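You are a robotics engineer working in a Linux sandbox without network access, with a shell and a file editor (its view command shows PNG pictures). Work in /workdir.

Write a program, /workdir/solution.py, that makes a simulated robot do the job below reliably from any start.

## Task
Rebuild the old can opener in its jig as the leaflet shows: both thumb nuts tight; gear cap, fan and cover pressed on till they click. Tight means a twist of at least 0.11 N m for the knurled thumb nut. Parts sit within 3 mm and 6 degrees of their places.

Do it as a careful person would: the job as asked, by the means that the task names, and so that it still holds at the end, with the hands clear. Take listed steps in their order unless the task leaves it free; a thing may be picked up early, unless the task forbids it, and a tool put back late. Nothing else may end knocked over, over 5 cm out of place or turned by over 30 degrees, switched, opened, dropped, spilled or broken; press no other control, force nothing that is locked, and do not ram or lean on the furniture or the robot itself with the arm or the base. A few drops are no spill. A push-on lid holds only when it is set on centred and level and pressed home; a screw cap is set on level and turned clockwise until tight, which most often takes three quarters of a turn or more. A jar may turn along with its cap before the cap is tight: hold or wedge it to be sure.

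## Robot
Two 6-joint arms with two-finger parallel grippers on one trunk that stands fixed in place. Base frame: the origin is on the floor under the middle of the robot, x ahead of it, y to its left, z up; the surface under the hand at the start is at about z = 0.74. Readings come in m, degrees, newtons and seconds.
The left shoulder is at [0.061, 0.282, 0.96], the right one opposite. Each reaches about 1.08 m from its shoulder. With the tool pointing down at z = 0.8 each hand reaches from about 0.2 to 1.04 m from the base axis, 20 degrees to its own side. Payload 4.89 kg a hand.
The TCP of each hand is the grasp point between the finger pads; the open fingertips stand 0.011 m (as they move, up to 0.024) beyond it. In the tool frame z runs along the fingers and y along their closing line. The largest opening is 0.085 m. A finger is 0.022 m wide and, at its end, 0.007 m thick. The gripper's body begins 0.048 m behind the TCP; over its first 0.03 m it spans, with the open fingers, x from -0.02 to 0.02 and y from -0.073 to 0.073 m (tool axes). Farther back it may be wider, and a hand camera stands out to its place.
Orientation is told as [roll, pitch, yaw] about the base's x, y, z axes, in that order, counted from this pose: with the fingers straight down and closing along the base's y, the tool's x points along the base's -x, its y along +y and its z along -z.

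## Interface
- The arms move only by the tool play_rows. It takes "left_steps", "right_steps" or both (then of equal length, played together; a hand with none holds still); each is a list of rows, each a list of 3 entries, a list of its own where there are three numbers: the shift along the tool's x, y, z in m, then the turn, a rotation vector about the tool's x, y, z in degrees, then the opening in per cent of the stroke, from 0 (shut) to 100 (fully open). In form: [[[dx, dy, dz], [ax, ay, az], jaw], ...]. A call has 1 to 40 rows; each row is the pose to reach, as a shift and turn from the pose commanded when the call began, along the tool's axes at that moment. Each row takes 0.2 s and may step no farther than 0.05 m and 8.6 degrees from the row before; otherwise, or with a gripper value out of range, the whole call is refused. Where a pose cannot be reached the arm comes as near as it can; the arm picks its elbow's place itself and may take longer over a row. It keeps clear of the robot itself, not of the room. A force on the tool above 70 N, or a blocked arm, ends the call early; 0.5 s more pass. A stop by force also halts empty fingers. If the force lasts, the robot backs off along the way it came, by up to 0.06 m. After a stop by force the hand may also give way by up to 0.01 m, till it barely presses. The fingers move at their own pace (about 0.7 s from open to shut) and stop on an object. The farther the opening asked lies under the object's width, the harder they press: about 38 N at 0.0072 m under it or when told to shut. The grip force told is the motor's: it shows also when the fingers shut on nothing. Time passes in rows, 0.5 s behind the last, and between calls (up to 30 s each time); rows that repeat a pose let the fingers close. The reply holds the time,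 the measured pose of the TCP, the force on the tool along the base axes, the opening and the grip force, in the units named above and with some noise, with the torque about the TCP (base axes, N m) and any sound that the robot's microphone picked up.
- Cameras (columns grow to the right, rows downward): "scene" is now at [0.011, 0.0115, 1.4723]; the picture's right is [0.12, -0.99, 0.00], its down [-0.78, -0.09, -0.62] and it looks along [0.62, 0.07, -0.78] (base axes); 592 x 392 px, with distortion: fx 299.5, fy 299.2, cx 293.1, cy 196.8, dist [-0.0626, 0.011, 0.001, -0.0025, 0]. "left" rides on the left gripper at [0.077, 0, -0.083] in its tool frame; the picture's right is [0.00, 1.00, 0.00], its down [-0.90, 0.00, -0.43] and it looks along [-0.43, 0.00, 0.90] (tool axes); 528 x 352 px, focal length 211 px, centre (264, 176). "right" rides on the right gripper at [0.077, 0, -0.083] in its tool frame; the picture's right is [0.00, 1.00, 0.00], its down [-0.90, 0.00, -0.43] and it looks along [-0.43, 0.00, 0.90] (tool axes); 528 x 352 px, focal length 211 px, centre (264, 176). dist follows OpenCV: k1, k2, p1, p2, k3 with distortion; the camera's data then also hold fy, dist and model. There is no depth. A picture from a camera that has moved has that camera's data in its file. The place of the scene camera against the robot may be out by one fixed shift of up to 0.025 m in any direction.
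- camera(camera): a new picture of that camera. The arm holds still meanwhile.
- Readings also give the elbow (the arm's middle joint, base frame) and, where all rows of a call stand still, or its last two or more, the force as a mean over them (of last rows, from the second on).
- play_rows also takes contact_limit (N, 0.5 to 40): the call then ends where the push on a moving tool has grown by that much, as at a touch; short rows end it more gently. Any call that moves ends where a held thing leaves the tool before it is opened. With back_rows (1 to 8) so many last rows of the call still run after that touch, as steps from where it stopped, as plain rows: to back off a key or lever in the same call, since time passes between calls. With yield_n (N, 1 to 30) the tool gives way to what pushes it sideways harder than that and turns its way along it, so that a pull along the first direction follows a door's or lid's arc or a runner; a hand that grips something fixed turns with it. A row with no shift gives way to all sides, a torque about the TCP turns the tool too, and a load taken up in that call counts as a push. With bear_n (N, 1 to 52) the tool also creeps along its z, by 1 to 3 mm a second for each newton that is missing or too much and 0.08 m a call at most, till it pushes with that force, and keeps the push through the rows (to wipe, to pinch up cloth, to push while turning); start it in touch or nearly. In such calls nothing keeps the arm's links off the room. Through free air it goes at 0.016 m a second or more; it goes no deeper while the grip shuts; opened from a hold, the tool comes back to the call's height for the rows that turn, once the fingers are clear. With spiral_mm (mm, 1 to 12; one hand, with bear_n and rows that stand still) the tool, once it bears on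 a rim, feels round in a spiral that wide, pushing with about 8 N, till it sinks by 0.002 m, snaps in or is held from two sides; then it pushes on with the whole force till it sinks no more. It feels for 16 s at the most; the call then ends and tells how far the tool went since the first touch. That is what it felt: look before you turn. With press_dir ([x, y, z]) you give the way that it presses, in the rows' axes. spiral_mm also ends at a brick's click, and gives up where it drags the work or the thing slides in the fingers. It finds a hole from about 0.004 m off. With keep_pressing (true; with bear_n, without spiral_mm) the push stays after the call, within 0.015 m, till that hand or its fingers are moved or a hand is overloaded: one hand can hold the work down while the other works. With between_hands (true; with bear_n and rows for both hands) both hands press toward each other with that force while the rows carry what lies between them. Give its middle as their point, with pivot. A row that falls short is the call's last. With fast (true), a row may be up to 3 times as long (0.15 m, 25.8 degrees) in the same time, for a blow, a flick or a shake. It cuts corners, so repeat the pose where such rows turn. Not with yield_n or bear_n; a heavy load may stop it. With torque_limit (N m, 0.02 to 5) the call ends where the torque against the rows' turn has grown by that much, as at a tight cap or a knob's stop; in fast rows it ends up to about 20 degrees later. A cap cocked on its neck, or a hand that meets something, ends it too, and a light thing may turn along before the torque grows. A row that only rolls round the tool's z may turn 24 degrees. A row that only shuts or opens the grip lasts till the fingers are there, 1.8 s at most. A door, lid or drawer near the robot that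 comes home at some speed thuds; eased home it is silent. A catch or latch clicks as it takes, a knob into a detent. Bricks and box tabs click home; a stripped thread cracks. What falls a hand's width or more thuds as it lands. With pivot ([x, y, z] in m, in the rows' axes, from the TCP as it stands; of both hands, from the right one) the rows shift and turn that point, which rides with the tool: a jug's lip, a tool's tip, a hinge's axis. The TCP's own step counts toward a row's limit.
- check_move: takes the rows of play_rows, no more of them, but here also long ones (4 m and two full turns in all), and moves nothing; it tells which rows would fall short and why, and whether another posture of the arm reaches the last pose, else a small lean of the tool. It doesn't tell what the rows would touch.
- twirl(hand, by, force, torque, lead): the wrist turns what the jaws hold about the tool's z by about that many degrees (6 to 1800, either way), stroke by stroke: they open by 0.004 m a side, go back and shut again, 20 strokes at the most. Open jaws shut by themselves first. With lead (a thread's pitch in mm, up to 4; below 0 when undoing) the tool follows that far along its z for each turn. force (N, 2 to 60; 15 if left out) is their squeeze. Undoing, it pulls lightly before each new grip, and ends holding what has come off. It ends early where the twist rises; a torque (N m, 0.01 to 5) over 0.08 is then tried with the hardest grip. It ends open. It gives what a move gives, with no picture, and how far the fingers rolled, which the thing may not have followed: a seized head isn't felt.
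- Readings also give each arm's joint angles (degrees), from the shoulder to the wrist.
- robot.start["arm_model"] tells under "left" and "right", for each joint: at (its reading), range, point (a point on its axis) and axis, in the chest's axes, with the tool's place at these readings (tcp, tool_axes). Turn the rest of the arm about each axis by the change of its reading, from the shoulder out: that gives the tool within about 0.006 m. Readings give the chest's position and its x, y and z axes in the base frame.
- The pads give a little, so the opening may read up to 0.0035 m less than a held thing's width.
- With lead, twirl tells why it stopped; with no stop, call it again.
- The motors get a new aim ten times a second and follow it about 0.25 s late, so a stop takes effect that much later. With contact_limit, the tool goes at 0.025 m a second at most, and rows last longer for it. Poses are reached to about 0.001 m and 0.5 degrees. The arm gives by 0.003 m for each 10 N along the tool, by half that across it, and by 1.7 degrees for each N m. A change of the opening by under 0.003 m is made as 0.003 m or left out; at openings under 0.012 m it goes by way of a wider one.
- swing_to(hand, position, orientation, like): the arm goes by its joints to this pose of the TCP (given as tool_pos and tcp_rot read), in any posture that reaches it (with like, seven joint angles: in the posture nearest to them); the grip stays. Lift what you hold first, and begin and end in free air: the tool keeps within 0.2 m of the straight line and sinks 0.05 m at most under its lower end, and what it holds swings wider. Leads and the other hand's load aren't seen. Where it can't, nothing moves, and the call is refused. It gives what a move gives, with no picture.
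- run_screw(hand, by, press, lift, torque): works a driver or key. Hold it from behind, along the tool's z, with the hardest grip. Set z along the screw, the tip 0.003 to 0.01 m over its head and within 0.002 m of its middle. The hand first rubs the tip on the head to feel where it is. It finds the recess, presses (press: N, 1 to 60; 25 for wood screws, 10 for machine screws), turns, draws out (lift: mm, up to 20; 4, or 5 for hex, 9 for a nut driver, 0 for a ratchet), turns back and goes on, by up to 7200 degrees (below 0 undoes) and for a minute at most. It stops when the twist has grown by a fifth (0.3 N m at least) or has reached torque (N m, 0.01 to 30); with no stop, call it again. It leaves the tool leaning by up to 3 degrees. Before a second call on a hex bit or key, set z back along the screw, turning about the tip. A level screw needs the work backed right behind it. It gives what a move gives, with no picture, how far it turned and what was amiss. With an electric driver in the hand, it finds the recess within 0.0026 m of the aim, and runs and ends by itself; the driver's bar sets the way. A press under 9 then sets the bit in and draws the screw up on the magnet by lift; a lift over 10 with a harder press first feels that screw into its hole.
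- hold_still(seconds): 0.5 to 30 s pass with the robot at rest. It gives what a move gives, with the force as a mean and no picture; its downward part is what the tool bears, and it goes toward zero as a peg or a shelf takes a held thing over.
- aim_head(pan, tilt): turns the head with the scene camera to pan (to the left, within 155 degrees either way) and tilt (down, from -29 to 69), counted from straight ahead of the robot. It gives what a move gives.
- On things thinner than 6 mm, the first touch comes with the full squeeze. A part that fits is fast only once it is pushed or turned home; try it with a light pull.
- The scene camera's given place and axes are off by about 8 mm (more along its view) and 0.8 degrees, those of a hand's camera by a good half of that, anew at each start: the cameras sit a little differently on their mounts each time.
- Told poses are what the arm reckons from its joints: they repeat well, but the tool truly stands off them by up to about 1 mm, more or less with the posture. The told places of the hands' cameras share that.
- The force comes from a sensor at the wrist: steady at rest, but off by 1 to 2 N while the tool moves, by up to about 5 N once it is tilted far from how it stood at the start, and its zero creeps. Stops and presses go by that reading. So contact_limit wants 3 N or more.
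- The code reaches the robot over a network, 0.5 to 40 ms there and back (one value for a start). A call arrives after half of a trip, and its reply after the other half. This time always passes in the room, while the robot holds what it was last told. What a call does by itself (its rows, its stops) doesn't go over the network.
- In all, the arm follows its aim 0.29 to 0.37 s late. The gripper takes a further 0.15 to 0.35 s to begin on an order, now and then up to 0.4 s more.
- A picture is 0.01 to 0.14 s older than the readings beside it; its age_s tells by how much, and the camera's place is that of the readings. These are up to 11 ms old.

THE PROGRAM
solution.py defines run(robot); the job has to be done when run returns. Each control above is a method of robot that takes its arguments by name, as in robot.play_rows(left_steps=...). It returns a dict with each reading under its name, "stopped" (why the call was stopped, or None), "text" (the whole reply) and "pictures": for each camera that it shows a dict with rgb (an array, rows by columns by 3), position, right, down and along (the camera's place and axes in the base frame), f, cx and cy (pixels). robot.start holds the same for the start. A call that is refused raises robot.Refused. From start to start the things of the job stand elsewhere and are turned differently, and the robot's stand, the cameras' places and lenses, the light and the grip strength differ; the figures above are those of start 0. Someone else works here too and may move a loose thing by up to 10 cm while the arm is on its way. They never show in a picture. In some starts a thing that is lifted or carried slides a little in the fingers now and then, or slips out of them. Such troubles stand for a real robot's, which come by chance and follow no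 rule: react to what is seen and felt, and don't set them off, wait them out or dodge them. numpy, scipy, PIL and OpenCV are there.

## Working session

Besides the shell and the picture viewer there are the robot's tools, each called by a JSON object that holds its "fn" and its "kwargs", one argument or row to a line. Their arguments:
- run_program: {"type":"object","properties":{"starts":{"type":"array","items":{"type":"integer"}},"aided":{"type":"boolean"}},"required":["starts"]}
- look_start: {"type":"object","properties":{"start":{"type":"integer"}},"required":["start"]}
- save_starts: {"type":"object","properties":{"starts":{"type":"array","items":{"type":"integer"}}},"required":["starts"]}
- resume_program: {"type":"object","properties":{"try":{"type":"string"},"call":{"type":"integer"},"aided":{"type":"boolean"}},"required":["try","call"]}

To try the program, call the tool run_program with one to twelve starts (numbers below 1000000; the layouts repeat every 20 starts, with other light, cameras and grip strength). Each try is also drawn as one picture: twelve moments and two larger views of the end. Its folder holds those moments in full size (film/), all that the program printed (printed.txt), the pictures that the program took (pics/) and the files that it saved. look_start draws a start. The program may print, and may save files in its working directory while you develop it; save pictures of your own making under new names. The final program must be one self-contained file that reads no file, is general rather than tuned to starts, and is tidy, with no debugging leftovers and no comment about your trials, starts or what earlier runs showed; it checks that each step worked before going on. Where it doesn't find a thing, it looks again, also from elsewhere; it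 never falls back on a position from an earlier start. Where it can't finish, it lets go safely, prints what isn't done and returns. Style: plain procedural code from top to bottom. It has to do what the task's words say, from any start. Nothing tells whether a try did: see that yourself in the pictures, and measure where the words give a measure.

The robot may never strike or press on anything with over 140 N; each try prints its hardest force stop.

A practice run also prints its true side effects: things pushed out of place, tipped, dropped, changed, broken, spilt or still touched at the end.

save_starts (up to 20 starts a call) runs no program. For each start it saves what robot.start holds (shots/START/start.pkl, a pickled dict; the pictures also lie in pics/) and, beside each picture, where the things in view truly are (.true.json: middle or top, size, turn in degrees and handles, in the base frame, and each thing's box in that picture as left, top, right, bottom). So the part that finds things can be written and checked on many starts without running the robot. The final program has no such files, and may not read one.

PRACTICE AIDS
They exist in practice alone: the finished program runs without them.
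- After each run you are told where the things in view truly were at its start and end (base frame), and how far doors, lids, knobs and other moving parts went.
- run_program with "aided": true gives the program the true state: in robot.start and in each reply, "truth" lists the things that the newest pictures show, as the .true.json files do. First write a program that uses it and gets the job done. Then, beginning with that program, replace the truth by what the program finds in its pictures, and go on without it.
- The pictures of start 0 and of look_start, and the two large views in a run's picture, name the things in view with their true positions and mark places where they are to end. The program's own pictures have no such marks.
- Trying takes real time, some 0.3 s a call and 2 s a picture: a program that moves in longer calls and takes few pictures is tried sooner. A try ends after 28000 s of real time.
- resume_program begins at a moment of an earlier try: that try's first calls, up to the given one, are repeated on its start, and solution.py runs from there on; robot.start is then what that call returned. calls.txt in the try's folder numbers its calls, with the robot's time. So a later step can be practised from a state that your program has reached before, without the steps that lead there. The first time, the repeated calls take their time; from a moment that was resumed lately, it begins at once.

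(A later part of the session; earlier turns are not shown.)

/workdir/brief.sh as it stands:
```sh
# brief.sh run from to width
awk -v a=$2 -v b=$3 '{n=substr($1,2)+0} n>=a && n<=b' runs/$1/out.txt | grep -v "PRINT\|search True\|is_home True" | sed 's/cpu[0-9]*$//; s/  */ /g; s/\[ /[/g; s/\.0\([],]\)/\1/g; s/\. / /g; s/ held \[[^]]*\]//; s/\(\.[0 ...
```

{"fn": "run_program", "kwargs": {
  "starts": [62,73,77,78],
  "aided": true
}}

```text
start 62: the program ran to its end; ended at 2352 s after 1006 calls; force stops 0; side effects: none; picture: runs/030_start62/film.png
truly, at the start (base frame, m): bronze bush middle [0.475, 0.306, 0.747], turned -49.0 degrees; bronze bush middle [0.549, 0.192, 0.747], turned 78.0 degrees; thick drive shaft middle [0.642, 0.405, 0.766], turned -90.0 degrees; thin idler pin middle [0.642, 0.357, 0.767], turned -90.0 degrees; large drive gear middle [0.447, 0.235, 0.749], turned 155.0 degrees; red idler gear middle [0.78, 0.508, 0.753], turned 19.0 degrees; motor rotor middle [0.908, 0.205, 0.782], turned 29.0 degrees; brass spacer middle [0.578, -0.135, 0.75], turned 18.0 degrees; brass spacer middle [0.454, -0.271, 0.75], turned 93.0 degrees; motor stator middle [0.429, -0.12, 0.755], turned -153.0 degrees; bearing bridge middle [0.474, 0.002, 0.744], turned -69.0 degrees; micro switch block middle [0.825, 0.004, 0.751], turned 38.0 degrees; iron foot weight middle [0.512, 0.098, 0.756], turned 59.0 degrees; gear retaining cap middle [0.57, 0.351, 0.745], turned -61.0 degrees; knurled thumb nut middle [0.793, -0.206, 0.745], turned 15.0 degrees; knurled thumb nut middle [0.645, -0.076, 0.745], turned 74.0 degrees
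truly, at the end (base frame, m): thin idler pin middle [0.659, 0.135, 0.783], turned -82.0 degrees; large drive gear middle [0.658, 0.173, 0.781], turned 156.0 degrees; red idler gear middle [0.659, 0.136, 0.785], turned 31.0 degrees; motor rotor middle [0.673, 0.108, 0.796], turned 54.0 degrees; brass spacer middle [0.69, 0.101, 0.784], turned 16.0 degrees; brass spacer middle [0.629, 0.1, 0.784], turned 98.0 degrees; motor stator middle [0.651, 0.045, 0.801], turned -122.0 degrees; bearing bridge middle [0.659, 0.1, 0.818], turned 90.0 degrees; micro switch block middle [0.479, -0.127, 0.745], turned 59.0 degrees; iron foot weight middle [0.537, -0.1, 0.75], turned 45.0 degrees; gear retaining cap middle [0.658, 0.173, 0.799], turned -49.0 degrees; knurled thumb nut middle [0.689, 0.101, 0.832], turned 14.0 degrees; knurled thumb nut middle [0.629, 0.101, 0.832], turned 17.0 degrees; blue cooling fan middle [0.49, -0.097, 0.746], turned -101.0 degrees; can opener cover middle [0.853, 0.14, 0.789], turned -95.0 degrees; shaft holder middle [0.642, 0.353, 0.75], turned -90.0 degrees
The bush is in its place.
The bush is in its place.
The shaft is in its place.
The pin is in its place.
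the gear is not where it was
The gear is in its place.
The cap has clicked home.
The idler is in its place.
The rotor is in its place.
The spacer is in its place.
The spacer is in its place.
test drop
The bridge is in its place.
The nut is in its place.
The nut is in its place.
the fan does not click
the fan does not click
the fan does not click
the fan does not click
the fan does not click
the fan does not click
the fan does not click
test drop
the weight does not go in
the weight does not go in
the weight does not go in
the weight does not go in
the weight does not go in
test drop
The can opener is rebuilt.

start 73: the program ran to its end; ended at 1631 s after 714 calls; force stops 0; side effects: none; picture: runs/030_start73/film.png
truly, at the start (base frame, m): bronze bush middle [0.625, 0.408, 0.747], turned 43.0 degrees; bronze bush middle [0.708, 0.419, 0.747], turned 127.0 degrees; thick drive shaft middle [0.611, 0.345, 0.766], turned -88.0 degrees; thin idler pin middle [0.613, 0.297, 0.767], turned -88.0 degrees; large drive gear middle [0.693, 0.258, 0.749], turned -73.0 degrees; red idler gear middle [0.485, 0.405, 0.753], turned -76.0 degrees; motor rotor middle [0.519, 0.165, 0.782], turned 30.0 degrees; brass spacer middle [0.738, -0.115, 0.75], turned -70.0 degrees; brass spacer middle [0.371, -0.305, 0.75], turned -162.0 degrees; motor stator middle [0.445, 0.027, 0.755], turned -31.0 degrees; bearing bridge middle [0.676, -0.222, 0.744], turned 103.0 degrees; micro switch block middle [0.793, -0.178, 0.751], turned 48.0 degrees; iron foot weight middle [0.73, 0.162, 0.756], turned 175.0 degrees; gear retaining cap middle [0.547, 0.251, 0.745], turned 67.0 degrees; knurled thumb nut middle [0.526, -0.298, 0.745], turned -108.0 degrees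; knurled thumb nut middle [0.623, -0.388, 0.745], turned 139.0 degrees
truly, at the end (base frame, m): large drive gear middle [0.611, 0.122, 0.781], turned -76.0 degrees; red idler gear middle [0.61, 0.083, 0.784], turned -75.0 degrees; motor stator middle [0.609, 0.034, 0.809], turned -90.0 degrees; bearing bridge middle [0.609, 0.05, 0.818], turned -91.0 degrees; micro switch block middle [0.61, -0.02, 0.767], turned 89.0 degrees; iron foot weight middle [0.447, -0.149, 0.75], turned 16.0 degrees; gear retaining cap middle [0.611, 0.121, 0.799], turned 61.0 degrees; knurled thumb nut middle [0.64, 0.051, 0.832], turned -108.0 degrees; knurled thumb nut middle [0.479, -0.202, 0.749], turned 163.0 degrees; blue cooling fan middle [0.609, 0.05, 0.837], turned -157.0 degrees; can opener cover middle [0.427, 0.434, 0.796], turned 9.0 degrees; shaft holder middle [0.613, 0.293, 0.75], turned -88.0 degrees; knurled bonnet nut middle [0.55, -0.445, 0.748], turned -90.0 degrees; knurled bonnet nut middle [0.62, -0.445, 0.748], turned -90.0 degrees; blue cartridge middle [0.55, -0.515, 0.774], turned -90.0 degrees; domed spout nut middle [0.7, -0.41, 0.753], turned -90.0 degrees
The bush is in its place.
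the bush is not where it was
the bush slipped out of the fingers
The bush is in its place.
The shaft is in its place.
The pin is in its place.
The gear is in its place.
The cap has clicked home.
The idler is in its place.
The rotor is in its place.
The spacer is in its place.
The spacer is in its place.
The stator is in its place.
test drop
test drop
test drop
The bridge is in its place.
The nut is in its place.
the nut slipped out of the fingers
there is no room to take the nut
there is no room to take the nut
the nut is not where it was
the nut had to be drawn out of a corner
the nut slipped out of the fingers
The fan has clicked home.
The switch is in its place.
test drop
the weight slipped out of the fingers
the weight slipped out of the fingers
test drop
test drop
the cover slipped out of the fingers
The can opener is rebuilt.

start 77: the program ran to its end; ended at 2371 s after 970 calls; force stops 6, the hardest at 90 N; side effects: none; picture: runs/030_start77/film.png
truly, at the start (base frame, m): bronze bush middle [0.564, 0.369, 0.747], turned -56.0 degrees; bronze bush middle [0.499, 0.048, 0.747], turned -119.0 degrees; thick drive shaft middle [0.608, 0.299, 0.766], turned -84.0 degrees; thin idler pin middle [0.614, 0.252, 0.767], turned -84.0 degrees; large drive gear middle [0.452, 0.215, 0.749], turned -94.0 degrees; red idler gear middle [0.635, 0.399, 0.753], turned -49.0 degrees; motor rotor middle [0.446, 0.148, 0.782], turned -164.0 degrees; brass spacer middle [0.61, -0.38, 0.75], turned -128.0 degrees; brass spacer middle [0.793, -0.143, 0.75], turned 113.0 degrees; motor stator middle [0.584, -0.264, 0.755], turned 135.0 degrees; bearing bridge middle [0.398, -0.009, 0.744], turned 162.0 degrees; micro switch block middle [0.766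, -0.319, 0.751], turned 30.0 degrees; iron foot weight middle [0.78, 0.125, 0.756], turned 52.0 degrees; gear retaining cap middle [0.476, -0.097, 0.745], turned -170.0 degrees; knurled thumb nut middle [0.506, -0.144, 0.745], turned -121.0 degrees; knurled thumb nut middle [0.787, -0.081, 0.745], turned -23.0 degrees
truly, at the end (base frame, m): thin idler pin middle [0.611, 0.033, 0.779], turned -75.0 degrees; large drive gear middle [0.611, 0.071, 0.781], turned -123.0 degrees; red idler gear middle [0.611, 0.033, 0.784], turned -56.0 degrees; motor rotor middle [0.611, 0.0, 0.798], turned -154.0 degrees; brass spacer middle [0.581, 0.0, 0.784], turned -135.0 degrees; brass spacer middle [0.641, 0.0, 0.784], turned 106.0 degrees; motor stator middle [0.614, -0.022, 0.827], turned -90.0 degrees; bearing bridge middle [0.417, -0.119, 0.744], turned 1.0 degrees; micro switch block middle [0.766, -0.319, 0.751], turned 30.0 degrees; iron foot weight middle [0.78, 0.125, 0.756], turned 52.0 degrees; gear retaining cap middle [0.611, 0.072, 0.799], turned -170.0 degrees; knurled thumb nut middle [0.38, -0.211, 0.745], turned -160.0 degrees; knurled thumb nut middle [0.408, -0.161, 0.75], turned -138.0 degrees; blue cooling fan middle [0.43, -0.242, 0.758], turned -79.0 degrees; can opener cover middle [0.879, 0.316, 0.787], turned -33.0 degrees; shaft holder middle [0.614, 0.247, 0.75], turned -84.0 degrees
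The bush is in its place.
The bush is in its place.
The shaft is in its place.
The pin is in its place.
The gear is in its place.
The cap has clicked home.
The idler is in its place.
The rotor is in its place.
The spacer is in its place.
The spacer is in its place.
test drop
the fingers met something beside the stator
test drop
test drop
the bridge is not where it was
the bridge does not lie still
the bridge does not lie still
the fingers missed the bridge
the right arm was stopped in row 3 (right hand): the force on the tool passed its limit at 73 N (the readings are from after the stop); the commanded pose is now the measured one
the fingers met something beside the nut
the fingers met something beside the nut
the right arm was stopped in row 3 (right hand): the force on the tool passed its limit at 71 N (the readings are from after the stop); the commanded pose is now the measured one
the nut does not go in
the nut does not go in
the nut does not go in
the right arm was stopped in row 3 (right hand): the force on the tool passed its limit at 77 N (the readings are from after the stop); the commanded pose is now the measured one
the nut does not go in
the right arm was stopped in row 3 (right hand): the force on the tool passed its limit at 77 N (the readings are from after the stop); the commanded pose is now the measured one
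the nut does not go in
the right arm was stopped in row 3 (right hand): the force on the tool passed its limit at 77 N (the readings are from after the stop); the commanded pose is now the measured one
the nut slipped out of the fingers
the fan slipped out of the fingers
Not done: fan, switch, weight, cover.

start 78: the program ran to its end; ended at 2319 s after 804 calls; force stops 1, the hardest at 79 N; side effects: none; picture: runs/030_start78/film.png
truly, at the start (base frame, m): bronze bush middle [0.517, 0.115, 0.747], turned 45.0 degrees; bronze bush middle [0.6, 0.441, 0.747], turned 96.0 degrees; thick drive shaft middle [0.629, 0.38, 0.766], turned -104.0 degrees; thin idler pin middle [0.617, 0.333, 0.767], turned -104.0 degrees; large drive gear middle [0.483, 0.302, 0.749], turned -116.0 degrees; red idler gear middle [0.764, 0.432, 0.753], turned -162.0 degrees; motor rotor middle [0.867, 0.154, 0.782], turned 140.0 degrees; brass spacer middle [0.751, -0.116, 0.75], turned 99.0 degrees; brass spacer middle [0.604, -0.276, 0.75], turned 177.0 degrees; motor stator middle [0.469, -0.022, 0.755], turned -74.0 degrees; bearing bridge middle [0.797, -0.009, 0.744], turned -99.0 degrees; micro switch block middle [0.641, -0.37, 0.751], turned 154.0 degrees; iron foot weight middle [0.736, 0.265, 0.756], turned -7.0 degrees; gear retaining cap middle [0.813, 0.317, 0.745], turned 50.0 degrees; knurled thumb nut middle [0.508, -0.137, 0.745], turned -83.0 degrees; knurled thumb nut middle [0.736, -0.343, 0.745], turned -100.0 degrees
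truly, at the end (base frame, m): bronze bush middle [0.661, 0.049, 0.764], turned 51.0 degrees; bronze bush middle [0.661, 0.121, 0.764], turned 96.0 degrees; thick drive shaft middle [0.661, 0.121, 0.778], turned -102.0 degrees; thin idler pin middle [0.661, 0.082, 0.779], turned -102.0 degrees; large drive gear middle [0.44, 0.21, 0.771], turned -90.0 degrees; red idler gear middle [0.692, 0.094, 0.771], turned 17.0 degrees; motor rotor middle [0.642, 0.029, 0.769], turned 176.0 degrees; brass spacer middle [0.631, 0.049, 0.784], turned 173.0 degrees; motor stator middle [0.662, 0.033, 0.809], turned -90.0 degrees; bearing bridge middle [0.662, 0.05, 0.818], turned 90.0 degrees; micro switch block middle [0.641, -0.37, 0.751], turned 154.0 degrees; iron foot weight middle [0.736, 0.265, 0.756], turned -7.0 degrees; gear retaining cap middle [0.661, 0.121, 0.799], turned 48.0 degrees; knurled thumb nut middle [0.691, 0.049, 0.832], turned -75.0 degrees; knurled thumb nut middle [0.695, -0.018, 0.761], turned -31.0 degrees; blue cooling fan middle [0.829, -0.195, 0.746], turned 177.0 degrees
the bush is not where it was
The bush is in its place.
The bush is in its place.
The shaft is in its place.
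The pin is in its place.
test drop
test drop
The cap has clicked home.
test drop
the idler had to be drawn out of a corner
the left arm was stopped in row 13 (left hand): the force on the tool passed its limit at 79 N (the readings are from after the stop); the commanded pose is now the measured one
the idler had to be drawn out of a corner
the idler had to be drawn out of a corner
the idler had to be drawn out of a corner
the idler had to be drawn out of a corner
the idler had to be drawn out of a corner
test drop
the rotor had to be drawn out of a corner
the rotor had to be drawn out of a corner
the rotor had to be drawn out of a corner
the rotor had to be drawn out of a corner
the rotor had to be drawn out of a corner
the rotor had to be drawn out of a corner
the rotor had to be drawn out of a corner
test drop
The spacer is in its place.
The spacer is in its place.
The stator is in its place.
The bridge is in its place.
test drop
there is no room to take the nut
there is no room to take the nut
there is no room to take the nut
The nut is in its place.
the nut is not where it was
there is no room to take the nut
Not done: nut, fan, switch, weight, cover.
```

```bash
cd /workdir && grep -n "DROP\|GAVE UP" runs/030_start*/out.txt | sed 's/runs.030_//; s/out.txt:[0-9]*://' ; echo; sh brief.sh 030_start62 150 2000 200 | awk '/step 10/,0' | head -70
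```

```text
start62/#224 t421 DROP stator want 38 d 44 w 66
start62/#273 t622 GAVE UP stator the stator is not to be found
start62/#544 t1210 GAVE UP fan too many tries
start62/#563 t1250 DROP switch want 90 d 84 w 18
start62/#658 t1496 GAVE UP switch the switch is not to be found
start62/#935 t2126 GAVE UP weight too many tries
start62/#955 t2174 DROP cover want 52 d 42 w 16
start62/#1005 t2348 GAVE UP cover the cover is not to be found
start73/#293 t560 DROP bridge want 49 d 38 w 66
start73/#310 t623 DROP bridge want 51 d 43 w 66
start73/#325 t677 DROP bridge want 72 d 46 w 66
start73/#446 t974 GAVE UP nut too many tries
start73/#486 t1052 DROP weight want 62 d 60 w 66
start73/#589 t1286 GAVE UP weight too many tries
start73/#609 t1335 DROP cover want 174 d 185 w 16
start73/#648 t1452 DROP cover want 153 d 153 w 16
start73/#713 t1627 GAVE UP cover the cover is not to be found
start77/#215 t404 DROP stator want 81 d 81 w 66
start77/#287 t644 DROP stator want 12 d 8 w 66
start77/#338 t851 GAVE UP stator the stator is not to be found
start77/#347 t867 DROP bridge want 46 d 60 w 66
start77/#483 t1254 GAVE UP bridge too many tries
start77/#667 t1662 GAVE UP nut too many tries
start77/#897 t2190 GAVE UP nut too many tries
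start78/#155 t282 DROP gear want 94 d 126 w 6
start78/#194 t383 DROP gear want 113 d 94 w 6
start78/#290 t620 GAVE UP gear the gear is not to be found
start78/#315 t669 DROP idler want 5 d 1 w 4
start78/#427 t1209 GAVE UP idler too many tries
start78/#437 t1229 DROP rotor want 53 d 41 w 0
start78/#552 t1793 GAVE UP rotor too many tries
start78/#562 t1812 DROP spacer want 24 d 0 w 2
start78/#661 t2026 DROP nut want 68 d 40 w 8

#215 t404 === step 10 stator
#221 t414 pick stator right at [-214.5 -212.4 0 ] yaw 27 lean 0 w 76.0 
#224 t421 DROP stator want 38 d 44 w 66
#224 t421 insert TROUBLE test drop 
#230 t435 inspect stator spot [38 -7 29.] -> None TRUE [([-11, -60, 62], 53)] 
#254 t496 inspect stator spot [-9 -84 44.] -> None TRUE [([-11, -60, 62], 53)] 
#260 t539 inspect stator spot [-30 -84 78.] -> None TRUE [([-11, -60, 62], 53)] 
#266 t582 inspect stator spot [-69 -120 13.] -> None TRUE [([-11, -60, 62], 53)] 
#266 t582 search False 
#273 t622 is_home False m0.6 i0.3 m0.6 i0.3 m0.6 i0.3 
#273 t622 GAVE UP stator the stator is not to be found
#273 t622 === step 11 bridge
#279 t630 pick bridge right at [-186.4 -98.5 0 ] yaw -69 lean -0 w 76.0 
#298 t682 insert foot [-0.1 -1 75.3] w 76.0 H [659.9 102.0] -0.2 m0.5 s100.0[0 0.3 1.1] s100.0[0 0.2 1.9] m0.5 s99.9[0 0.2 2 ] s99.9[0.3 0.8 1.3] SPIRAL s99.2[1 0.3 2.1] s99.3[0.4 0.5 1.9] m0.5 s85.7[
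#302 t687 === step 12 nut
#308 t698 pick nut right at [134.3 -306.9 0 ] yaw 0 lean 0 w 17.2 
#319 t734 insert foot [32.1 0.0 86.9] w 17.2 H [659.7 101.0] 0.1 m0.6 s91.8[0.1 0.2 1.7] s91.5[-0.3 0.8 1.2] m0.6 s91.2[0.5 0.3 1 ] s91.0[0.6 -0.3 1.5] SPIRAL 
#323 t740 === step 13 nut
#329 t750 pick nut right at [-14.9 -177.1 0 ] yaw 60 lean -0 w 17.2 
#333 t760 insert foot [-29.5 -0.0 86.7 ] w 17.2 H [660.8 100.8] 0.1 m0.6 s86.7[-0.1 0.4 1.1] 
#337 t765 === step 14 fan
#343 t776 pick fan right at [4.6 -343.1 0 ] yaw 0 lean -0 w 36.0 
#348 t787 insert foot [0.0 -0.2 91.0] w 36.0 H [660.9 101.2] 0.1 m0.6 s91.0 
#354 t798 press False z 103.0 
#362 t818 put_down [-160.6 -200.3 2.0] up 1.0 s2.1[-0.1 0.3 1 ] s2.0[-0.1 0.2 0.5] 
#369 t833 inspect fan spot [-161 -200 9.] -> [-161 -201 6.] tilt 0 TRUE [([-161, -200, 6], 0)] 
#375 t845 pick fan right at [-161 -200.5 0 ] yaw -1 lean 0 w 35.6 
#380 t856 insert foot [0.0 0.2 91.1] w 35.6 H [660.7 101.1] 0.2 m0.6 s91.1 
#386 t867 press False z 102.9 
#393 t887 put_down [-159.9 -199.8 1.6] up 1.0 s1.6[0.1 0.3 0.5] s1.6[0.7 0.6 0.9] 
#400 t901 inspect fan spot [-160 -200 9.] -> [-161 -200 6.] tilt 0 TRUE [([-161, -200, 6], 0)] 
#406 t913 pick fan right at [-160.8 -200.1 0 ] yaw 1 lean 0 w 36.0 
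#412 t925 insert foot [-0.3 0.4 90.9] w 36.0 H [660.8 101.3] 0.1 m0.6 s90.9 
#418 t936 press False z 103.1 
#426 t957 put_down [-160.0 -199.7 2.6] up 1.0 s2.6[0.1 0.6 0.8] s2.6[-0.1 0.5 0.7] 
#433 t971 inspect fan spot [-160 -200 10.] -> [-161 -199 6.] tilt 0 TRUE [([-160, -199, 6], 0)] 
#439 t983 pick fan right at [-160.4 -199.3 0 ] yaw 2 lean 0 w 36.0 
#444 t994 insert foot [0.0 -0.2 91.3] w 36.0 H [661.0 101.6] 0.1 m0.6 s91.3 
#450 t1004 press False z 103.3 
#457 t1024 put_down [-159.8 -199.5 2.5] up 1.0 s2.6[0.4 0.9 1.2] s2.5[0.1 1 1.1] 
#464 t1039 inspect fan spot [-160 -200 10.] -> [-159 -199 6.] tilt 0 TRUE [([-159, -199, 6], 0)] 
#470 t1051 pick fan right at [-159.1 -199.4 0 ] yaw -1 lean 0 w 36.0 
#474 t1060 insert foot [0.4 0.4 90.6] w 36.0 H [660.7 101.3 ] 0.1 m0.6 s90.6 
#480 t1071 press False z 103.2 
#487 t1091 put_down [-160.0 -199.9 1.5] up 1.0 s1.6[0.2 0.4 1.1] s1.5[0.3 0.7 1 ] 
#494 t1106 inspect fan spot [-160 -200 9.] -> [-161 -200 6.] tilt 0 TRUE [([-161, -200, 6], 0)] 
#500 t1117 pick fan right at [-160.7 -200.1 0 ] yaw 1 lean 0 w 36.0 
#507 t1130 insert foot [0.4 0.6 91.2] w 36.0 H [660.7 101.3 ] 0.1 m0.6 s91.2 
#513 t1141 press False z 103.4 
#521 t1163 put_down [-159.7 -199.6 1.9] up 1.0 s2.0[0 0.3 1.4] s1.9[-0.2 0.1 0.5] 
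#528 t1177 inspect fan spot [-160 -200 9.] -> [-161 -200 6.] tilt 0 TRUE [([-161, -200, 6], 0)] 
#534 t1189 pick fan right at [-160.9 -200.0 0 ] yaw -5 lean -0 w 36.0 
#538 t1199 insert foot [0.3 0.3 90.7] w 36.0 H [660.8 101.4] 0.1 m0.6 s90.7 
#544 t1210 press False z 103.1 
#544 t1210 GAVE UP fan too many tries
#553 t1232 put_down [-159.7 -200.8 1.8] up 1.0 s1.8[-0.1 0.5 0.2] s1.8[-0.2 0.5 0.3] 
#554 t1234 === step 15 switch
#560 t1244 pick switch right at [164.0 -97.6 0 ] yaw 38 lean 0 w 28.0 
#561 t1247 HEARD thud
#563 t1250 DROP switch want 90 d 84 w 18
#563 t1250 insert TROUBLE test drop 
#569 t1264 inspect switch spot [33 -84 16.] -> None TRUE [([151, -32, 5], 90)] 
#593 t1311 inspect switch spot [147 -33 13.] -> [152 -31 5.] tilt 90 TRUE [([151, -32, 5], 90)] 
#599 t1322 pick switch right at [141.3 -36.4 5 ] yaw 27 lean 0 w 28.0 
#606 t1341 put_down [-176.0 -200.5 16.7] up 0.0 s16.8[-0.2 0.2 0.6] s16.8[-0.4 0.2 0.2] 
#613 t1356 inspect switch spot [-160 -201 17.] -> None TRUE [([-165, -200, 17], 90)] 
#637 t1388 inspect switch spot [-171 -201 32.] -> None TRUE [([-165, -200, 17], 90)] 
#644 t1407 inspect switch spot [-9 60 78.] -> None TRUE [([-165, -200, 17], 90)] 
#650 t1450 inspect switch spot [3 84 44.] -> None TRUE [([-165, -200, 17], 90)] 
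#650 t1450 search False 
```

View /workdir/runs/030_start62/film.png

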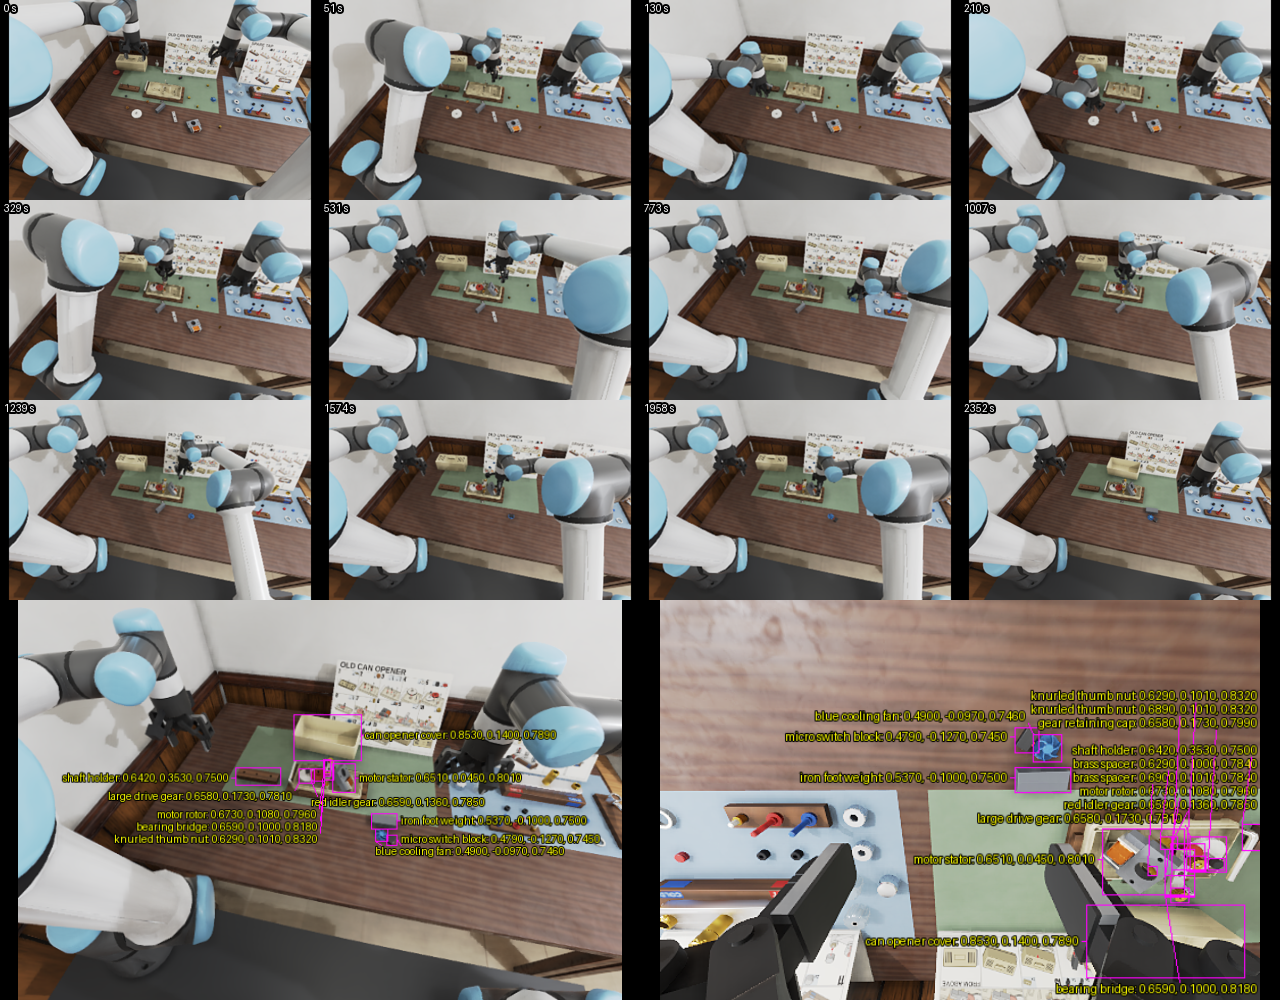

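```bash
cd /workdir && sh brief.sh 030_start73 20 80 200 | head -20; echo ...; sh brief.sh 030_start73 285 2000 220
```

```text
#28 t36 calibrate [610.1 49.9 740 ] yaw -0.0 res 0.3 g0.6 
#55 t72 calibrate [610.2 50.0 740 ] yaw -0.0 res 0.1 g0.7 
#55 t72 take_stock unsure [] 
#55 t72 === step 0 bush
#61 t112 pick bush left at [14.8 358.4 0 ] yaw 50 lean 0 w 17.5 
#65 t122 insert foot [0.3 71.9 18.2] w 17.5 H [610 50.0] 0.0 m0.8 s18.3[-0.4 -0.6 1.4] 
#69 t128 === step 1 bush
#73 t134 pick TROUBLE the bush is not where it was 
#80 t150 inspect bush spot [98 369 13.] -> None TRUE [([160, 327, 7], 0)] 
...
#290 t550 pick bridge right at [67.3 -272.3 0 ] yaw -77 lean -0 w 76.0 
#293 t560 DROP bridge want 49 d 38 w 66
#293 t560 insert TROUBLE test drop 
#300 t575 inspect bridge spot [0 0 8.] -> [9 -41 88.] tilt 0 TRUE [([9, -41, 88], 0)] 
#307 t618 pick bridge right at [8.3 -41.2 84.3] yaw 66 lean 0 w 76.0 
#310 t623 DROP bridge want 51 d 43 w 66
#310 t623 insert TROUBLE test drop 
#316 t637 inspect bridge spot [7 -40 8.] -> [6 -46 89.] tilt 0 TRUE [([6, -46, 88], 0)] 
#322 t672 pick bridge right at [6.1 -45.6 84.6] yaw 66 lean -0 w 76.0 
#325 t677 DROP bridge want 72 d 46 w 66
#325 t677 insert TROUBLE test drop 
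#331 t691 inspect bridge spot [5 -34 8.] -> [7 -46 88.] tilt 0 TRUE [([7, -46, 88], 0)] 
#337 t722 pick bridge right at [7.2 -45.8 84.3] yaw 64 lean 0 w 76.0 
#344 t736 insert foot [-0.2 -0.3 74.7] w 76.0 H [609.7 50.3 ] -0.1 m0.7 s74.8[-0.6 0.1 1.9] 
#348 t742 === step 12 nut
#354 t753 pick nut right at [-82.6 -347.8 0 ] yaw -0 lean -0 w 17.5 
#359 t765 insert foot [29.9 0.3 86.8] w 17.5 H [610.1 50.3] -0.1 m0.7 s86.8[0.6 0 0.9] 
#363 t770 === step 13 nut
#369 t781 pick nut right at [13.7 -438.0 0 ] yaw 50 lean -0 w 18.0 
#370 t785 STOP play stopped in row 21 (right hand): the held thing left the tool; the commanded pose is now the measured one
#370 t785 insert TROUBLE the nut slipped out of the fingers 
#377 t801 inspect nut spot [-32 1 8.] -> [-45 -3 33.] tilt 98 TRUE [([29, 1, 92], 0), ([-84, -92, 5], 0)] 
#377 t801 draw_out TROUBLE there is no room to take the nut 
#377 t801 pick TROUBLE there is no room to take the nut 
#384 t828 inspect nut spot [-42 -4 34.] -> [-47 -4 44.] tilt 100 TRUE [([29, 1, 92], 0), ([-84, -92, 5], 0)] 
#384 t828 draw_out TROUBLE there is no room to take the nut 
#384 t828 pick TROUBLE there is no room to take the nut 
#390 t852 inspect nut spot [-44 -3 44.] -> [-54 -5 75.] tilt 72 TRUE [([29, 1, 92], 0), ([-84, -92, 5], 0)] 
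#394 t863 pick TROUBLE the nut is not where it was 
#401 t878 inspect nut spot [-51 -5 76.] -> [-54 25 30.] tilt 90 TRUE [([29, 1, 92], 0), ([-84, -92, 5], 0)] 
#406 t907 draw_out nut to [-89 25 30.] 
#406 t907 pick TROUBLE the nut had to be drawn out of a corner 
#413 t920 inspect nut spot [-86 25 30.] -> None TRUE [([29, 1, 92], 0), ([-84, -92, 5], 0)] 
#438 t958 inspect nut spot [-84 -90 13.] -> [-84 -91 5.] tilt 0 TRUE [([29, 1, 92], 0), ([-84, -92, 5], 0)] 
#444 t969 pick nut right at [-83.6 -91.1 -0 ] yaw -4 lean -24 w 17.3 
#446 t974 STOP play stopped in row 10 (right hand): the held thing left the tool; the commanded pose is now the measured one
#446 t974 HEARD thud
#446 t974 put_down TROUBLE the nut slipped out of the fingers 
#446 t974 GAVE UP nut too many tries
#446 t974 === step 14 fan
#452 t985 pick fan right at [131.0 -103.3 0 ] yaw 0 lean 0 w 36.7 
#456 t994 insert foot [-0.1 -0.2 92.4] w 36.7 H [609.8 50.7] 0.1 m0.7 s92.4[-0.6 0.5 1.5] 
#458 t998 HEARD snap
#459 t1000 press True z 116.2 
#462 t1004 === step 15 switch
#468 t1014 pick switch right at [183.0 -228.2 0 ] yaw 49 lean -0 w 28.0 
#472 t1024 insert foot [0.7 -69.7 15.7] w 28.0 H [609.5 50.9] 0.2 m0.8 s15.8[0 1.1 1 ] 
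#476 t1030 === step 16 weight
#483 t1044 pick weight left at [121.8 111.2 -0 ] yaw -5 lean 0 w 76.0 
#486 t1052 DROP weight want 62 d 60 w 66
#486 t1052 insert TROUBLE test drop 
#493 t1067 inspect weight spot [-0 -97 28.] -> None TRUE [([159, -93, 10], 90)] 
#517 t1115 inspect weight spot [168 -87 22.] -> [159 -94 11.] tilt 94 TRUE [([159, -93, 10], 90)] 
#523 t1132 pick weight right at [151.6 -80.9 9.9] yaw -60 lean 0 w 76.0 
#524 t1134 STOP play stopped in row 10 (right hand): the held thing left the tool; the commanded pose is now the measured one
#530 t1145 inspect weight spot [159 -95 28.] -> [112 -58 16.] tilt 0 TRUE [([112, -58, 16], 180)] 
#536 t1162 pick weight right at [112.0 -57.7 0 ] yaw 55 lean 24 w 76.0 
#537 t1164 STOP play stopped in row 9 (right hand): the held thing left the tool; the commanded pose is now the measured one
#543 t1177 inspect weight spot [116 -53 28.] -> [135 -25 10.] tilt 90 TRUE [([134, -24, 10], 90)] 
#549 t1192 pick weight right at [139.5 -40.7 10 ] yaw -72 lean 0 w 76.0 
#556 t1214 put_down [-142.5 -199.7 10.1 ] up 0.0 s10.1[-0.1 -0.5 -2.3] 
#563 t1229 inspect weight spot [-171 -200 10.] -> [-159 -200 11.] tilt 95 TRUE [([-159, -199, 10], 90)] 
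#569 t1240 pick weight right at [-142.1 -199.7 13 ] yaw 0 lean 0 w 76.0 
#576 t1260 put_down [-145.0 -199.9 12.8] up 0.0 s12.9[-0.3 -0.1 -2.1] s12.9[-0.4 0 -2.2] 
#583 t1275 inspect weight spot [-173 -200 13.] -> [-162 -200 11.] tilt 85 TRUE [([-163, -199, 10], 90)] 
#589 t1286 pick weight right at [-145.7 -200.0 12.9] yaw -0 lean -0 w 76.0 
#589 t1286 GAVE UP weight too many tries
#596 t1306 put_down [-144.3 -199.9 12.9] up 0.0 s12.9[-0.2 -0.2 -2.3] s12.9[-0.2 -0.4 -2 ] 
#597 t1309 === step 17 cover
#606 t1327 pick cover left at [244.8 252.8 0 ] yaw 69 lean 0 w 25.5 m0.7 
#609 t1335 DROP cover want 174 d 185 w 16
#609 t1335 insert TROUBLE test drop 
#615 t1347 inspect cover spot [65 126 78.] -> [112 148 72.] tilt 13 TRUE [([111, 148, 72], 13)] 
#623 t1391 pick cover left at [100.9 147.9 25.8] yaw 1 lean 1 w 25.5 m0.7 
#630 t1412 put_down [-199.2 195.3 11.6] up 1.0 s12.7[-1.5 0.3 -2 ] s11.7[-1.1 0.3 -0.8] 
#637 t1426 inspect cover spot [-199 196 90.] -> [-199 199 47.] tilt 0 TRUE [([-200, 199, 47], 0)] 
#645 t1444 pick cover left at [-199.3 198.7 0 ] yaw 90 lean 0 w 25.5 m0.7 
#648 t1452 DROP cover want 153 d 153 w 16
#648 t1452 insert TROUBLE test drop 
#654 t1465 inspect cover spot [-82 84 78.] -> [-119 105 71.] tilt 12 TRUE [([-118, 104, 73], 12)] 
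#662 t1500 pick cover left at [-110.6 107.9 24.6] yaw 23 lean -1 w 26.0 m0.7 
#663 t1503 STOP play stopped in row 10 (left hand): the held thing left the tool; the commanded pose is now the measured one
#669 t1516 inspect cover spot [-126 102 78.] -> None TRUE [([-187, 381, 56], 90)] 
#693 t1556 inspect cover spot [-189 399 78.] -> None TRUE [([-187, 381, 56], 90)] 
#699 t1579 inspect cover spot [-180 411 44.] -> None TRUE [([-187, 381, 56], 90)] 
#705 t1602 inspect cover spot [-168 426 5.] -> None TRUE [([-187, 381, 56], 90)] 
#705 t1602 search False 
#713 t1627 is_home False i0.3 i0.4 i0.3 
#713 t1627 GAVE UP cover the cover is not to be found
```

```bash
cd /workdir && sh brief.sh 030_start77 205 420 220 | cut -c1-230; echo; sh brief.sh 030_start78 145 900 200 | grep -v "pick TROUBLE the .* had to"
```

```text
#206 t386 === step 10 stator
#212 t396 pick stator right at [-11.6 -276.7 0 ] yaw -45 lean 0 w 76.0 
#215 t404 DROP stator want 81 d 81 w 66
#215 t404 insert TROUBLE test drop 
#221 t418 inspect stator spot [35 -36 29.] -> None TRUE [([-3, -88, 46], 13)] 
#245 t479 inspect stator spot [-24 -117 78.] -> [-2 -88 46.] tilt 14 TRUE [([-3, -88, 46], 13)] 
#251 t519 pick TROUBLE the fingers met something beside the stator 
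#258 t535 inspect stator spot [-11 -103 64.] -> [-2 -88 45.] tilt 12 TRUE [([-3, -88, 46], 13)] 
#264 t579 pick stator right at [4.5 -76.3 27.5] yaw -115 lean -23 w 76.0 
#271 t601 put_down [-44.7 -320.5 2.8] up 1.0 s3.9[-0.7 0.2 -2.7] s2.8[-0.9 -0.5 -4.1] 
#278 t616 inspect stator spot [-7 -320 32.] -> [-28 -320 15.] tilt 0 TRUE [([-28, -320, 15], 0)] 
#284 t636 pick stator right at [-43.9 -320.5 0 ] yaw 0 lean -0 w 76.0 
#287 t644 DROP stator want 12 d 8 w 66
#287 t644 insert TROUBLE test drop 
#293 t655 inspect stator spot [37 -8 29.] -> None TRUE [([-1, -21, 87], 64)] 
#317 t716 inspect stator spot [0 -39 78.] -> None TRUE [([-1, -21, 87], 64)] 
#323 t760 inspect stator spot [-129 -99 5.] -> None TRUE [([-1, -21, 87], 64)] 
#330 t805 inspect stator spot [-159 144 5.] -> None TRUE [([-1, -21, 87], 64)] 
#330 t805 search False 
#338 t851 is_home False m0.6 i0.3 m0.6 i0.3 m0.6 i0.3 
#338 t851 GAVE UP stator the stator is not to be found
#338 t851 === step 11 bridge
#344 t860 pick bridge right at [-210.6 -9.2 0 ] yaw -18 lean 0 w 76.0 
#347 t867 DROP bridge want 46 d 60 w 66
#347 t867 insert TROUBLE test drop 
#353 t881 inspect bridge spot [-16 -1 8.] -> None TRUE [([-106, -12, 4], 0)] 
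#378 t945 inspect bridge spot [-21 69 58.] -> [-52 17 45.] tilt 90 TRUE [([-106, -12, 4], 0)] 
#380 t979 pick TROUBLE the bridge is not where it was 
#386 t991 inspect bridge spot [-56 17 45.] -> [-56 30 41.] tilt 96 TRUE [([-106, -12, 4], 0)] 
#397 t1018 pick TROUBLE the bridge does not lie still 
#404 t1032 inspect bridge spot [-60 30 40.] -> [-56 33 40.] tilt 97 TRUE [([-106, -12, 4], 0)] 
#415 t1061 pick TROUBLE the bridge does not lie still 

#146 t264 === step 4 gear
#152 t274 pick gear left at [-176.8 252.6 0 ] yaw 0 lean -0 w 16.1 
#153 t278 HEARD thud
#155 t282 DROP gear want 94 d 126 w 6
#155 t282 insert TROUBLE test drop 
#161 t294 inspect gear spot [1 71 9.] -> None TRUE [([-90, 180, 9], 0)] 
#185 t356 inspect gear spot [-90 183 13.] -> [-90 181 9.] tilt 0 TRUE [([-90, 180, 9], 0)] 
#191 t377 pick gear left at [-90.1 180.8 0 ] yaw 32 lean -0 w 16.1 
#194 t383 DROP gear want 113 d 94 w 6
#194 t383 insert TROUBLE test drop 
#200 t396 inspect gear spot [-15 91 9.] -> None TRUE [([-104, 162, 9], 180)] 
#224 t458 inspect gear spot [-105 165 22.] -> [-103 163 9.] tilt 180 TRUE [([-104, 162, 9], 180)] 
#232 t471 pick gear left at [-102.4 163.1 17.8 ] yaw 12 lean -35 w 60.3 
#239 t494 put_down [-210.8 160.5 28.7] up -0.0 s28.8[-1.2 0.4 0.4] 
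#246 t509 inspect gear spot [-220 161 29.] -> None TRUE [([-220, 159, 31], 90)] 
#270 t546 inspect gear spot [-216 162 44.] -> None TRUE [([-220, 159, 31], 90)] 
#276 t564 inspect gear spot [-177 258 13.] -> None TRUE [([-220, 159, 31], 90)] 
#283 t582 inspect gear spot [-60 -63 58.] -> None TRUE [([-220, 159, 31], 90)] 
#283 t582 search False 
#290 t620 is_home False m0.6 i0.2 m0.6 i0.3 m0.6 i0.3 
#290 t620 GAVE UP gear the gear is not to be found
#290 t620 === step 5 cap
#297 t634 pick cap left at [153.0 267.6 0 ] yaw -0 lean 0 w 16.1 
#301 t644 insert foot [0.5 71.9 55.5] w 16.1 H [660.2 51.0] 0.1 m0.7 s55.6[0.3 -0.1 1.5] 
#302 t645 HEARD snap
#303 t647 press True z 81.2 
#306 t652 === step 6 idler
#312 t662 pick idler left at [103.8 381.9 0 ] yaw 0 lean -0 w 14.8 
#315 t669 DROP idler want 5 d 1 w 4
#315 t669 insert TROUBLE test drop 
#321 t682 inspect idler spot [1 33 17.] -> [31 50 32.] tilt 152 TRUE [([30, 49, 31], 154)] 
#325 t728 draw_out idler to [61 32 32.] 
#332 t742 inspect idler spot [63 32 28.] -> [32 39 32.] tilt 153 TRUE [([32, 39, 31], 153)] 
#336 t791 STOP play stopped in row 13 (left hand): the force on the tool passed its limit at 79 N (the readings are from after the stop); the commanded pose is now the me
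#336 t791 draw_out TROUBLE the left arm was stopped in row 13 (left hand): the force on the tool passed its limit at 79 N (the readings are from after the stop); the commanded pose is now the measured
#336 t791 pick TROUBLE the left arm was stopped in row 13 (left hand): the force on the tool passed its limit at 79 N (the readings are from after the stop); the commanded pose is now the measured one
#343 t804 inspect idler spot [34 39 29.] -> [34 31 32.] tilt 152 TRUE [([34, 30, 31], 152)] 
#347 t850 draw_out idler to [49 31 32.] 
#354 t863 inspect idler spot [51 31 29.] -> [33 32 32.] tilt 153 TRUE [([33, 31, 31], 153)] 
#358 t909 draw_out idler to [48 32 32.] 
#365 t922 inspect idler spot [50 32 29.] -> [34 31 32.] tilt 153 TRUE [([33, 31, 31], 153)] 
#389 t984 inspect idler spot [36 36 44.] -> [34 32 32.] tilt 153 TRUE [([33, 31, 31], 153)] 
#395 t1027 inspect idler spot [45 18 5.] -> [34 32 32.] tilt 153 TRUE [([33, 31, 31], 153)] 
#401 t1070 inspect idler spot [99 375 22.] -> None TRUE [([33, 31, 31], 153)] 
#405 t1091 draw_out idler to [49 32 32.] 
#412 t1104 inspect idler spot [51 32 29.] -> [34 31 32.] tilt 153 TRUE [([33, 31, 31], 152)] 
#416 t1150 draw_out idler to [49 31 32.] 
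#423 t1163 inspect idler spot [51 31 28.] -> [34 31 32.] tilt 152 TRUE [([33, 30, 31], 152)] 
#427 t1209 draw_out idler to [47 39 32.] 
#427 t1209 GAVE UP idler too many tries
#428 t1211 === step 7 rotor
#434 t1222 pick rotor left at [207.9 104.2 0 ] yaw -0 lean 0 w 8.1 
#435 t1226 HEARD thud
#437 t1229 DROP rotor want 53 d 41 w 0
#437 t1229 insert TROUBLE test drop 
#444 t1244 inspect rotor spot [-0 -1 55.] -> [-17 -17 30.] tilt 90 TRUE [([-18, -17, 29], 90)] 
#448 t1291 draw_out rotor to [-17 -52 30.] 
#455 t1305 inspect rotor spot [-20 -64 30.] -> [-15 -17 28.] tilt 90 TRUE [([-16, -17, 29], 90)] 
#459 t1352 draw_out rotor to [-15 -52 28.] 
#466 t1366 inspect rotor spot [-17 -65 28.] -> [-16 -20 30.] tilt 90 TRUE [([-16, -20, 29], 90)] 
#470 t1413 draw_out rotor to [-16 -55 30.] 
#477 t1426 inspect rotor spot [-18 -68 30.] -> [-15 -20 29.] tilt 90 TRUE [([-16, -20, 29], 90)] 
#501 t1488 inspect rotor spot [-69 -495 32.] -> None TRUE [([-16, -20, 29], 90)] 
#508 t1534 inspect rotor spot [-225 111 78.] -> None TRUE [([-16, -20, 29], 90)] 
#515 t1564 inspect rotor spot [-21 -27 44.] -> [-15 -20 29.] tilt 90 TRUE [([-16, -20, 29], 90)] 
#519 t1611 draw_out rotor to [-15 -55 29.] 
#526 t1625 inspect rotor spot [-18 -68 29.] -> [-15 -22 30.] tilt 90 TRUE [([-16, -21, 29], 90)] 
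#530 t1672 draw_out rotor to [-33 -52 30.] 
#537 t1686 inspect rotor spot [-35 -65 30.] -> [-17 -22 29.] tilt 90 TRUE [([-18, -22, 29], 90)] 
#541 t1732 draw_out rotor to [-35 -52 29.] 
#548 t1746 inspect rotor spot [-36 -65 29.] -> [-18 -23 29.] tilt 90 TRUE [([-18, -22, 29], 90)] 
#552 t1793 draw_out rotor to [-35 -53 29.] 
#552 t1793 GAVE UP rotor too many tries
#553 t1795 === step 8 spacer
#559 t1805 pick spacer right at [91.1 -167.5 0 ] yaw -10 lean 0 w 11.7 
#560 t1809 HEARD thud
#562 t1812 DROP spacer want 24 d 0 w 2
#562 t1812 insert TROUBLE test drop 
#568 t1824 inspect spacer spot [28 -0 16.] -> None TRUE [([34, -16, 26], 0), ([-57, -327, 10], 0)] 
#592 t1863 inspect spacer spot [72 -399 13.] -> None TRUE [([-57, -327, 10], 0)] 
#598 t1881 inspect spacer spot [-57 -330 22.] -> None TRUE [([-57, -327, 10], 0)] 
#604 t1904 inspect spacer spot [-156 -192 13.] -> None TRUE [([-57, -327, 10], 0)] 
#604 t1904 search False 
#607 t1916 === step 9 spacer
#613 t1926 pick spacer right at [-55.7 -327.7 0 ] yaw 0 lean 0 w 12.0 
#620 t1943 insert foot [-30.7 0.2 40.5 ] w 12.0 H [662.0 48.2] -0.1 m0.5 s40.5 
#624 t1949 === step 10 stator
#630 t1959 pick stator right at [-197.0 -55.2 0 ] yaw -75 lean -0 w 75.9 
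#634 t1971 insert foot [0.6 0.5 54.5] w 75.9 H [661.6 48.0] -0.2 m0.5 s54.6[0.9 0.2 -2.6] 
#638 t1976 === step 11 bridge
#644 t1988 pick bridge right at [136.4 -56.6 0 ] yaw 81 lean -0 w 75.9 
#648 t2002 insert foot [0.0 -0.0 74.3] w 75.9 H [662 48.6] 0.0 m0.6 s74.3[1.1 0.1 0.2] 
#652 t2008 === step 12 nut
#658 t2019 pick nut right at [74.4 -392.8 0 ] yaw 0 lean 0 w 17.7 
#661 t2026 DROP nut want 68 d 40 w 8
#661 t2026 insert TROUBLE test drop 
#668 t2042 inspect nut spot [31 0 8.] -> None TRUE [([-154, -186, 5], 0), ([33, -67, 21], 180)] 
#693 t2083 inspect nut spot [39 -42 58.] -> [33 -67 23.] tilt 0 TRUE [([-154, -186, 5], 0), ([33, -67, 21], 180)] 
#693 t2083 draw_out TROUBLE there is no room to take the nut 
#693 t2083 pick TROUBLE there is no room to take the nut 
#699 t2109 inspect nut spot [33 -67 26.] -> [34 -67 22.] tilt 0 TRUE [([-154, -186, 5], 0), ([33, -67, 21], 180)] 
#699 t2109 draw_out TROUBLE there is no room to take the nut 
#699 t2109 pick TROUBLE there is no room to take the nut 
#705 t2127 inspect nut spot [34 -67 25.] -> [34 -67 22.] tilt 0 TRUE [([-154, -186, 5], 0), ([33, -67, 21], 180)] 
#705 t2127 draw_out TROUBLE there is no room to take the nut 
#705 t2127 pick TROUBLE there is no room to take the nut 
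#711 t2145 inspect nut spot [34 -67 25.] -> [34 -67 21.] tilt 0 TRUE [([-154, -186, 5], 0), ([33, -67, 21], 180)] 
#735 t2181 inspect nut spot [-156 -189 13.] -> [-151 -187 10.] tilt 44 TRUE [([-154, -186, 5], 0), ([33, -67, 21], 180)] 
#741 t2196 pick nut right at [-148.9 -187.4 6.0] yaw -13 lean 0 w 17.7 
#747 t2215 put_down [-174.8 -280.0 7.0] up 1.0 s7.1[1.6 -1.3 -0.5] 
#754 t2230 inspect nut spot [-175 -280 15.] -> [-184 -280 5.] tilt 0 TRUE [([-184, -279, 5], 0), ([33, -67, 21], 180)] 
#760 t2240 pick nut right at [-183.6 -279.7 0 ] yaw 2 lean 0 w 17.2 
#767 t2254 insert foot [29.4 -0.2 86.8 ] w 17.2 H [662.3 48.7] -0.2 m0.6 s86.8[1.4 0 0 ] 
#771 t2259 === step 13 nut
#773 t2263 pick TROUBLE the nut is not where it was 
#779 t2276 inspect nut spot [-153 -187 8.] -> None TRUE [([29, 0, 92], 0), ([33, -67, 21], 180)] 
#803 t2308 inspect nut spot [36 -60 22.] -> [34 -67 21.] tilt 0 TRUE [([29, 0, 92], 0), ([33, -67, 21], 180)] 
#803 t2308 draw_out TROUBLE there is no room to take the nut 
#803 t2308 pick TROUBLE there is no room to take the nut 
```

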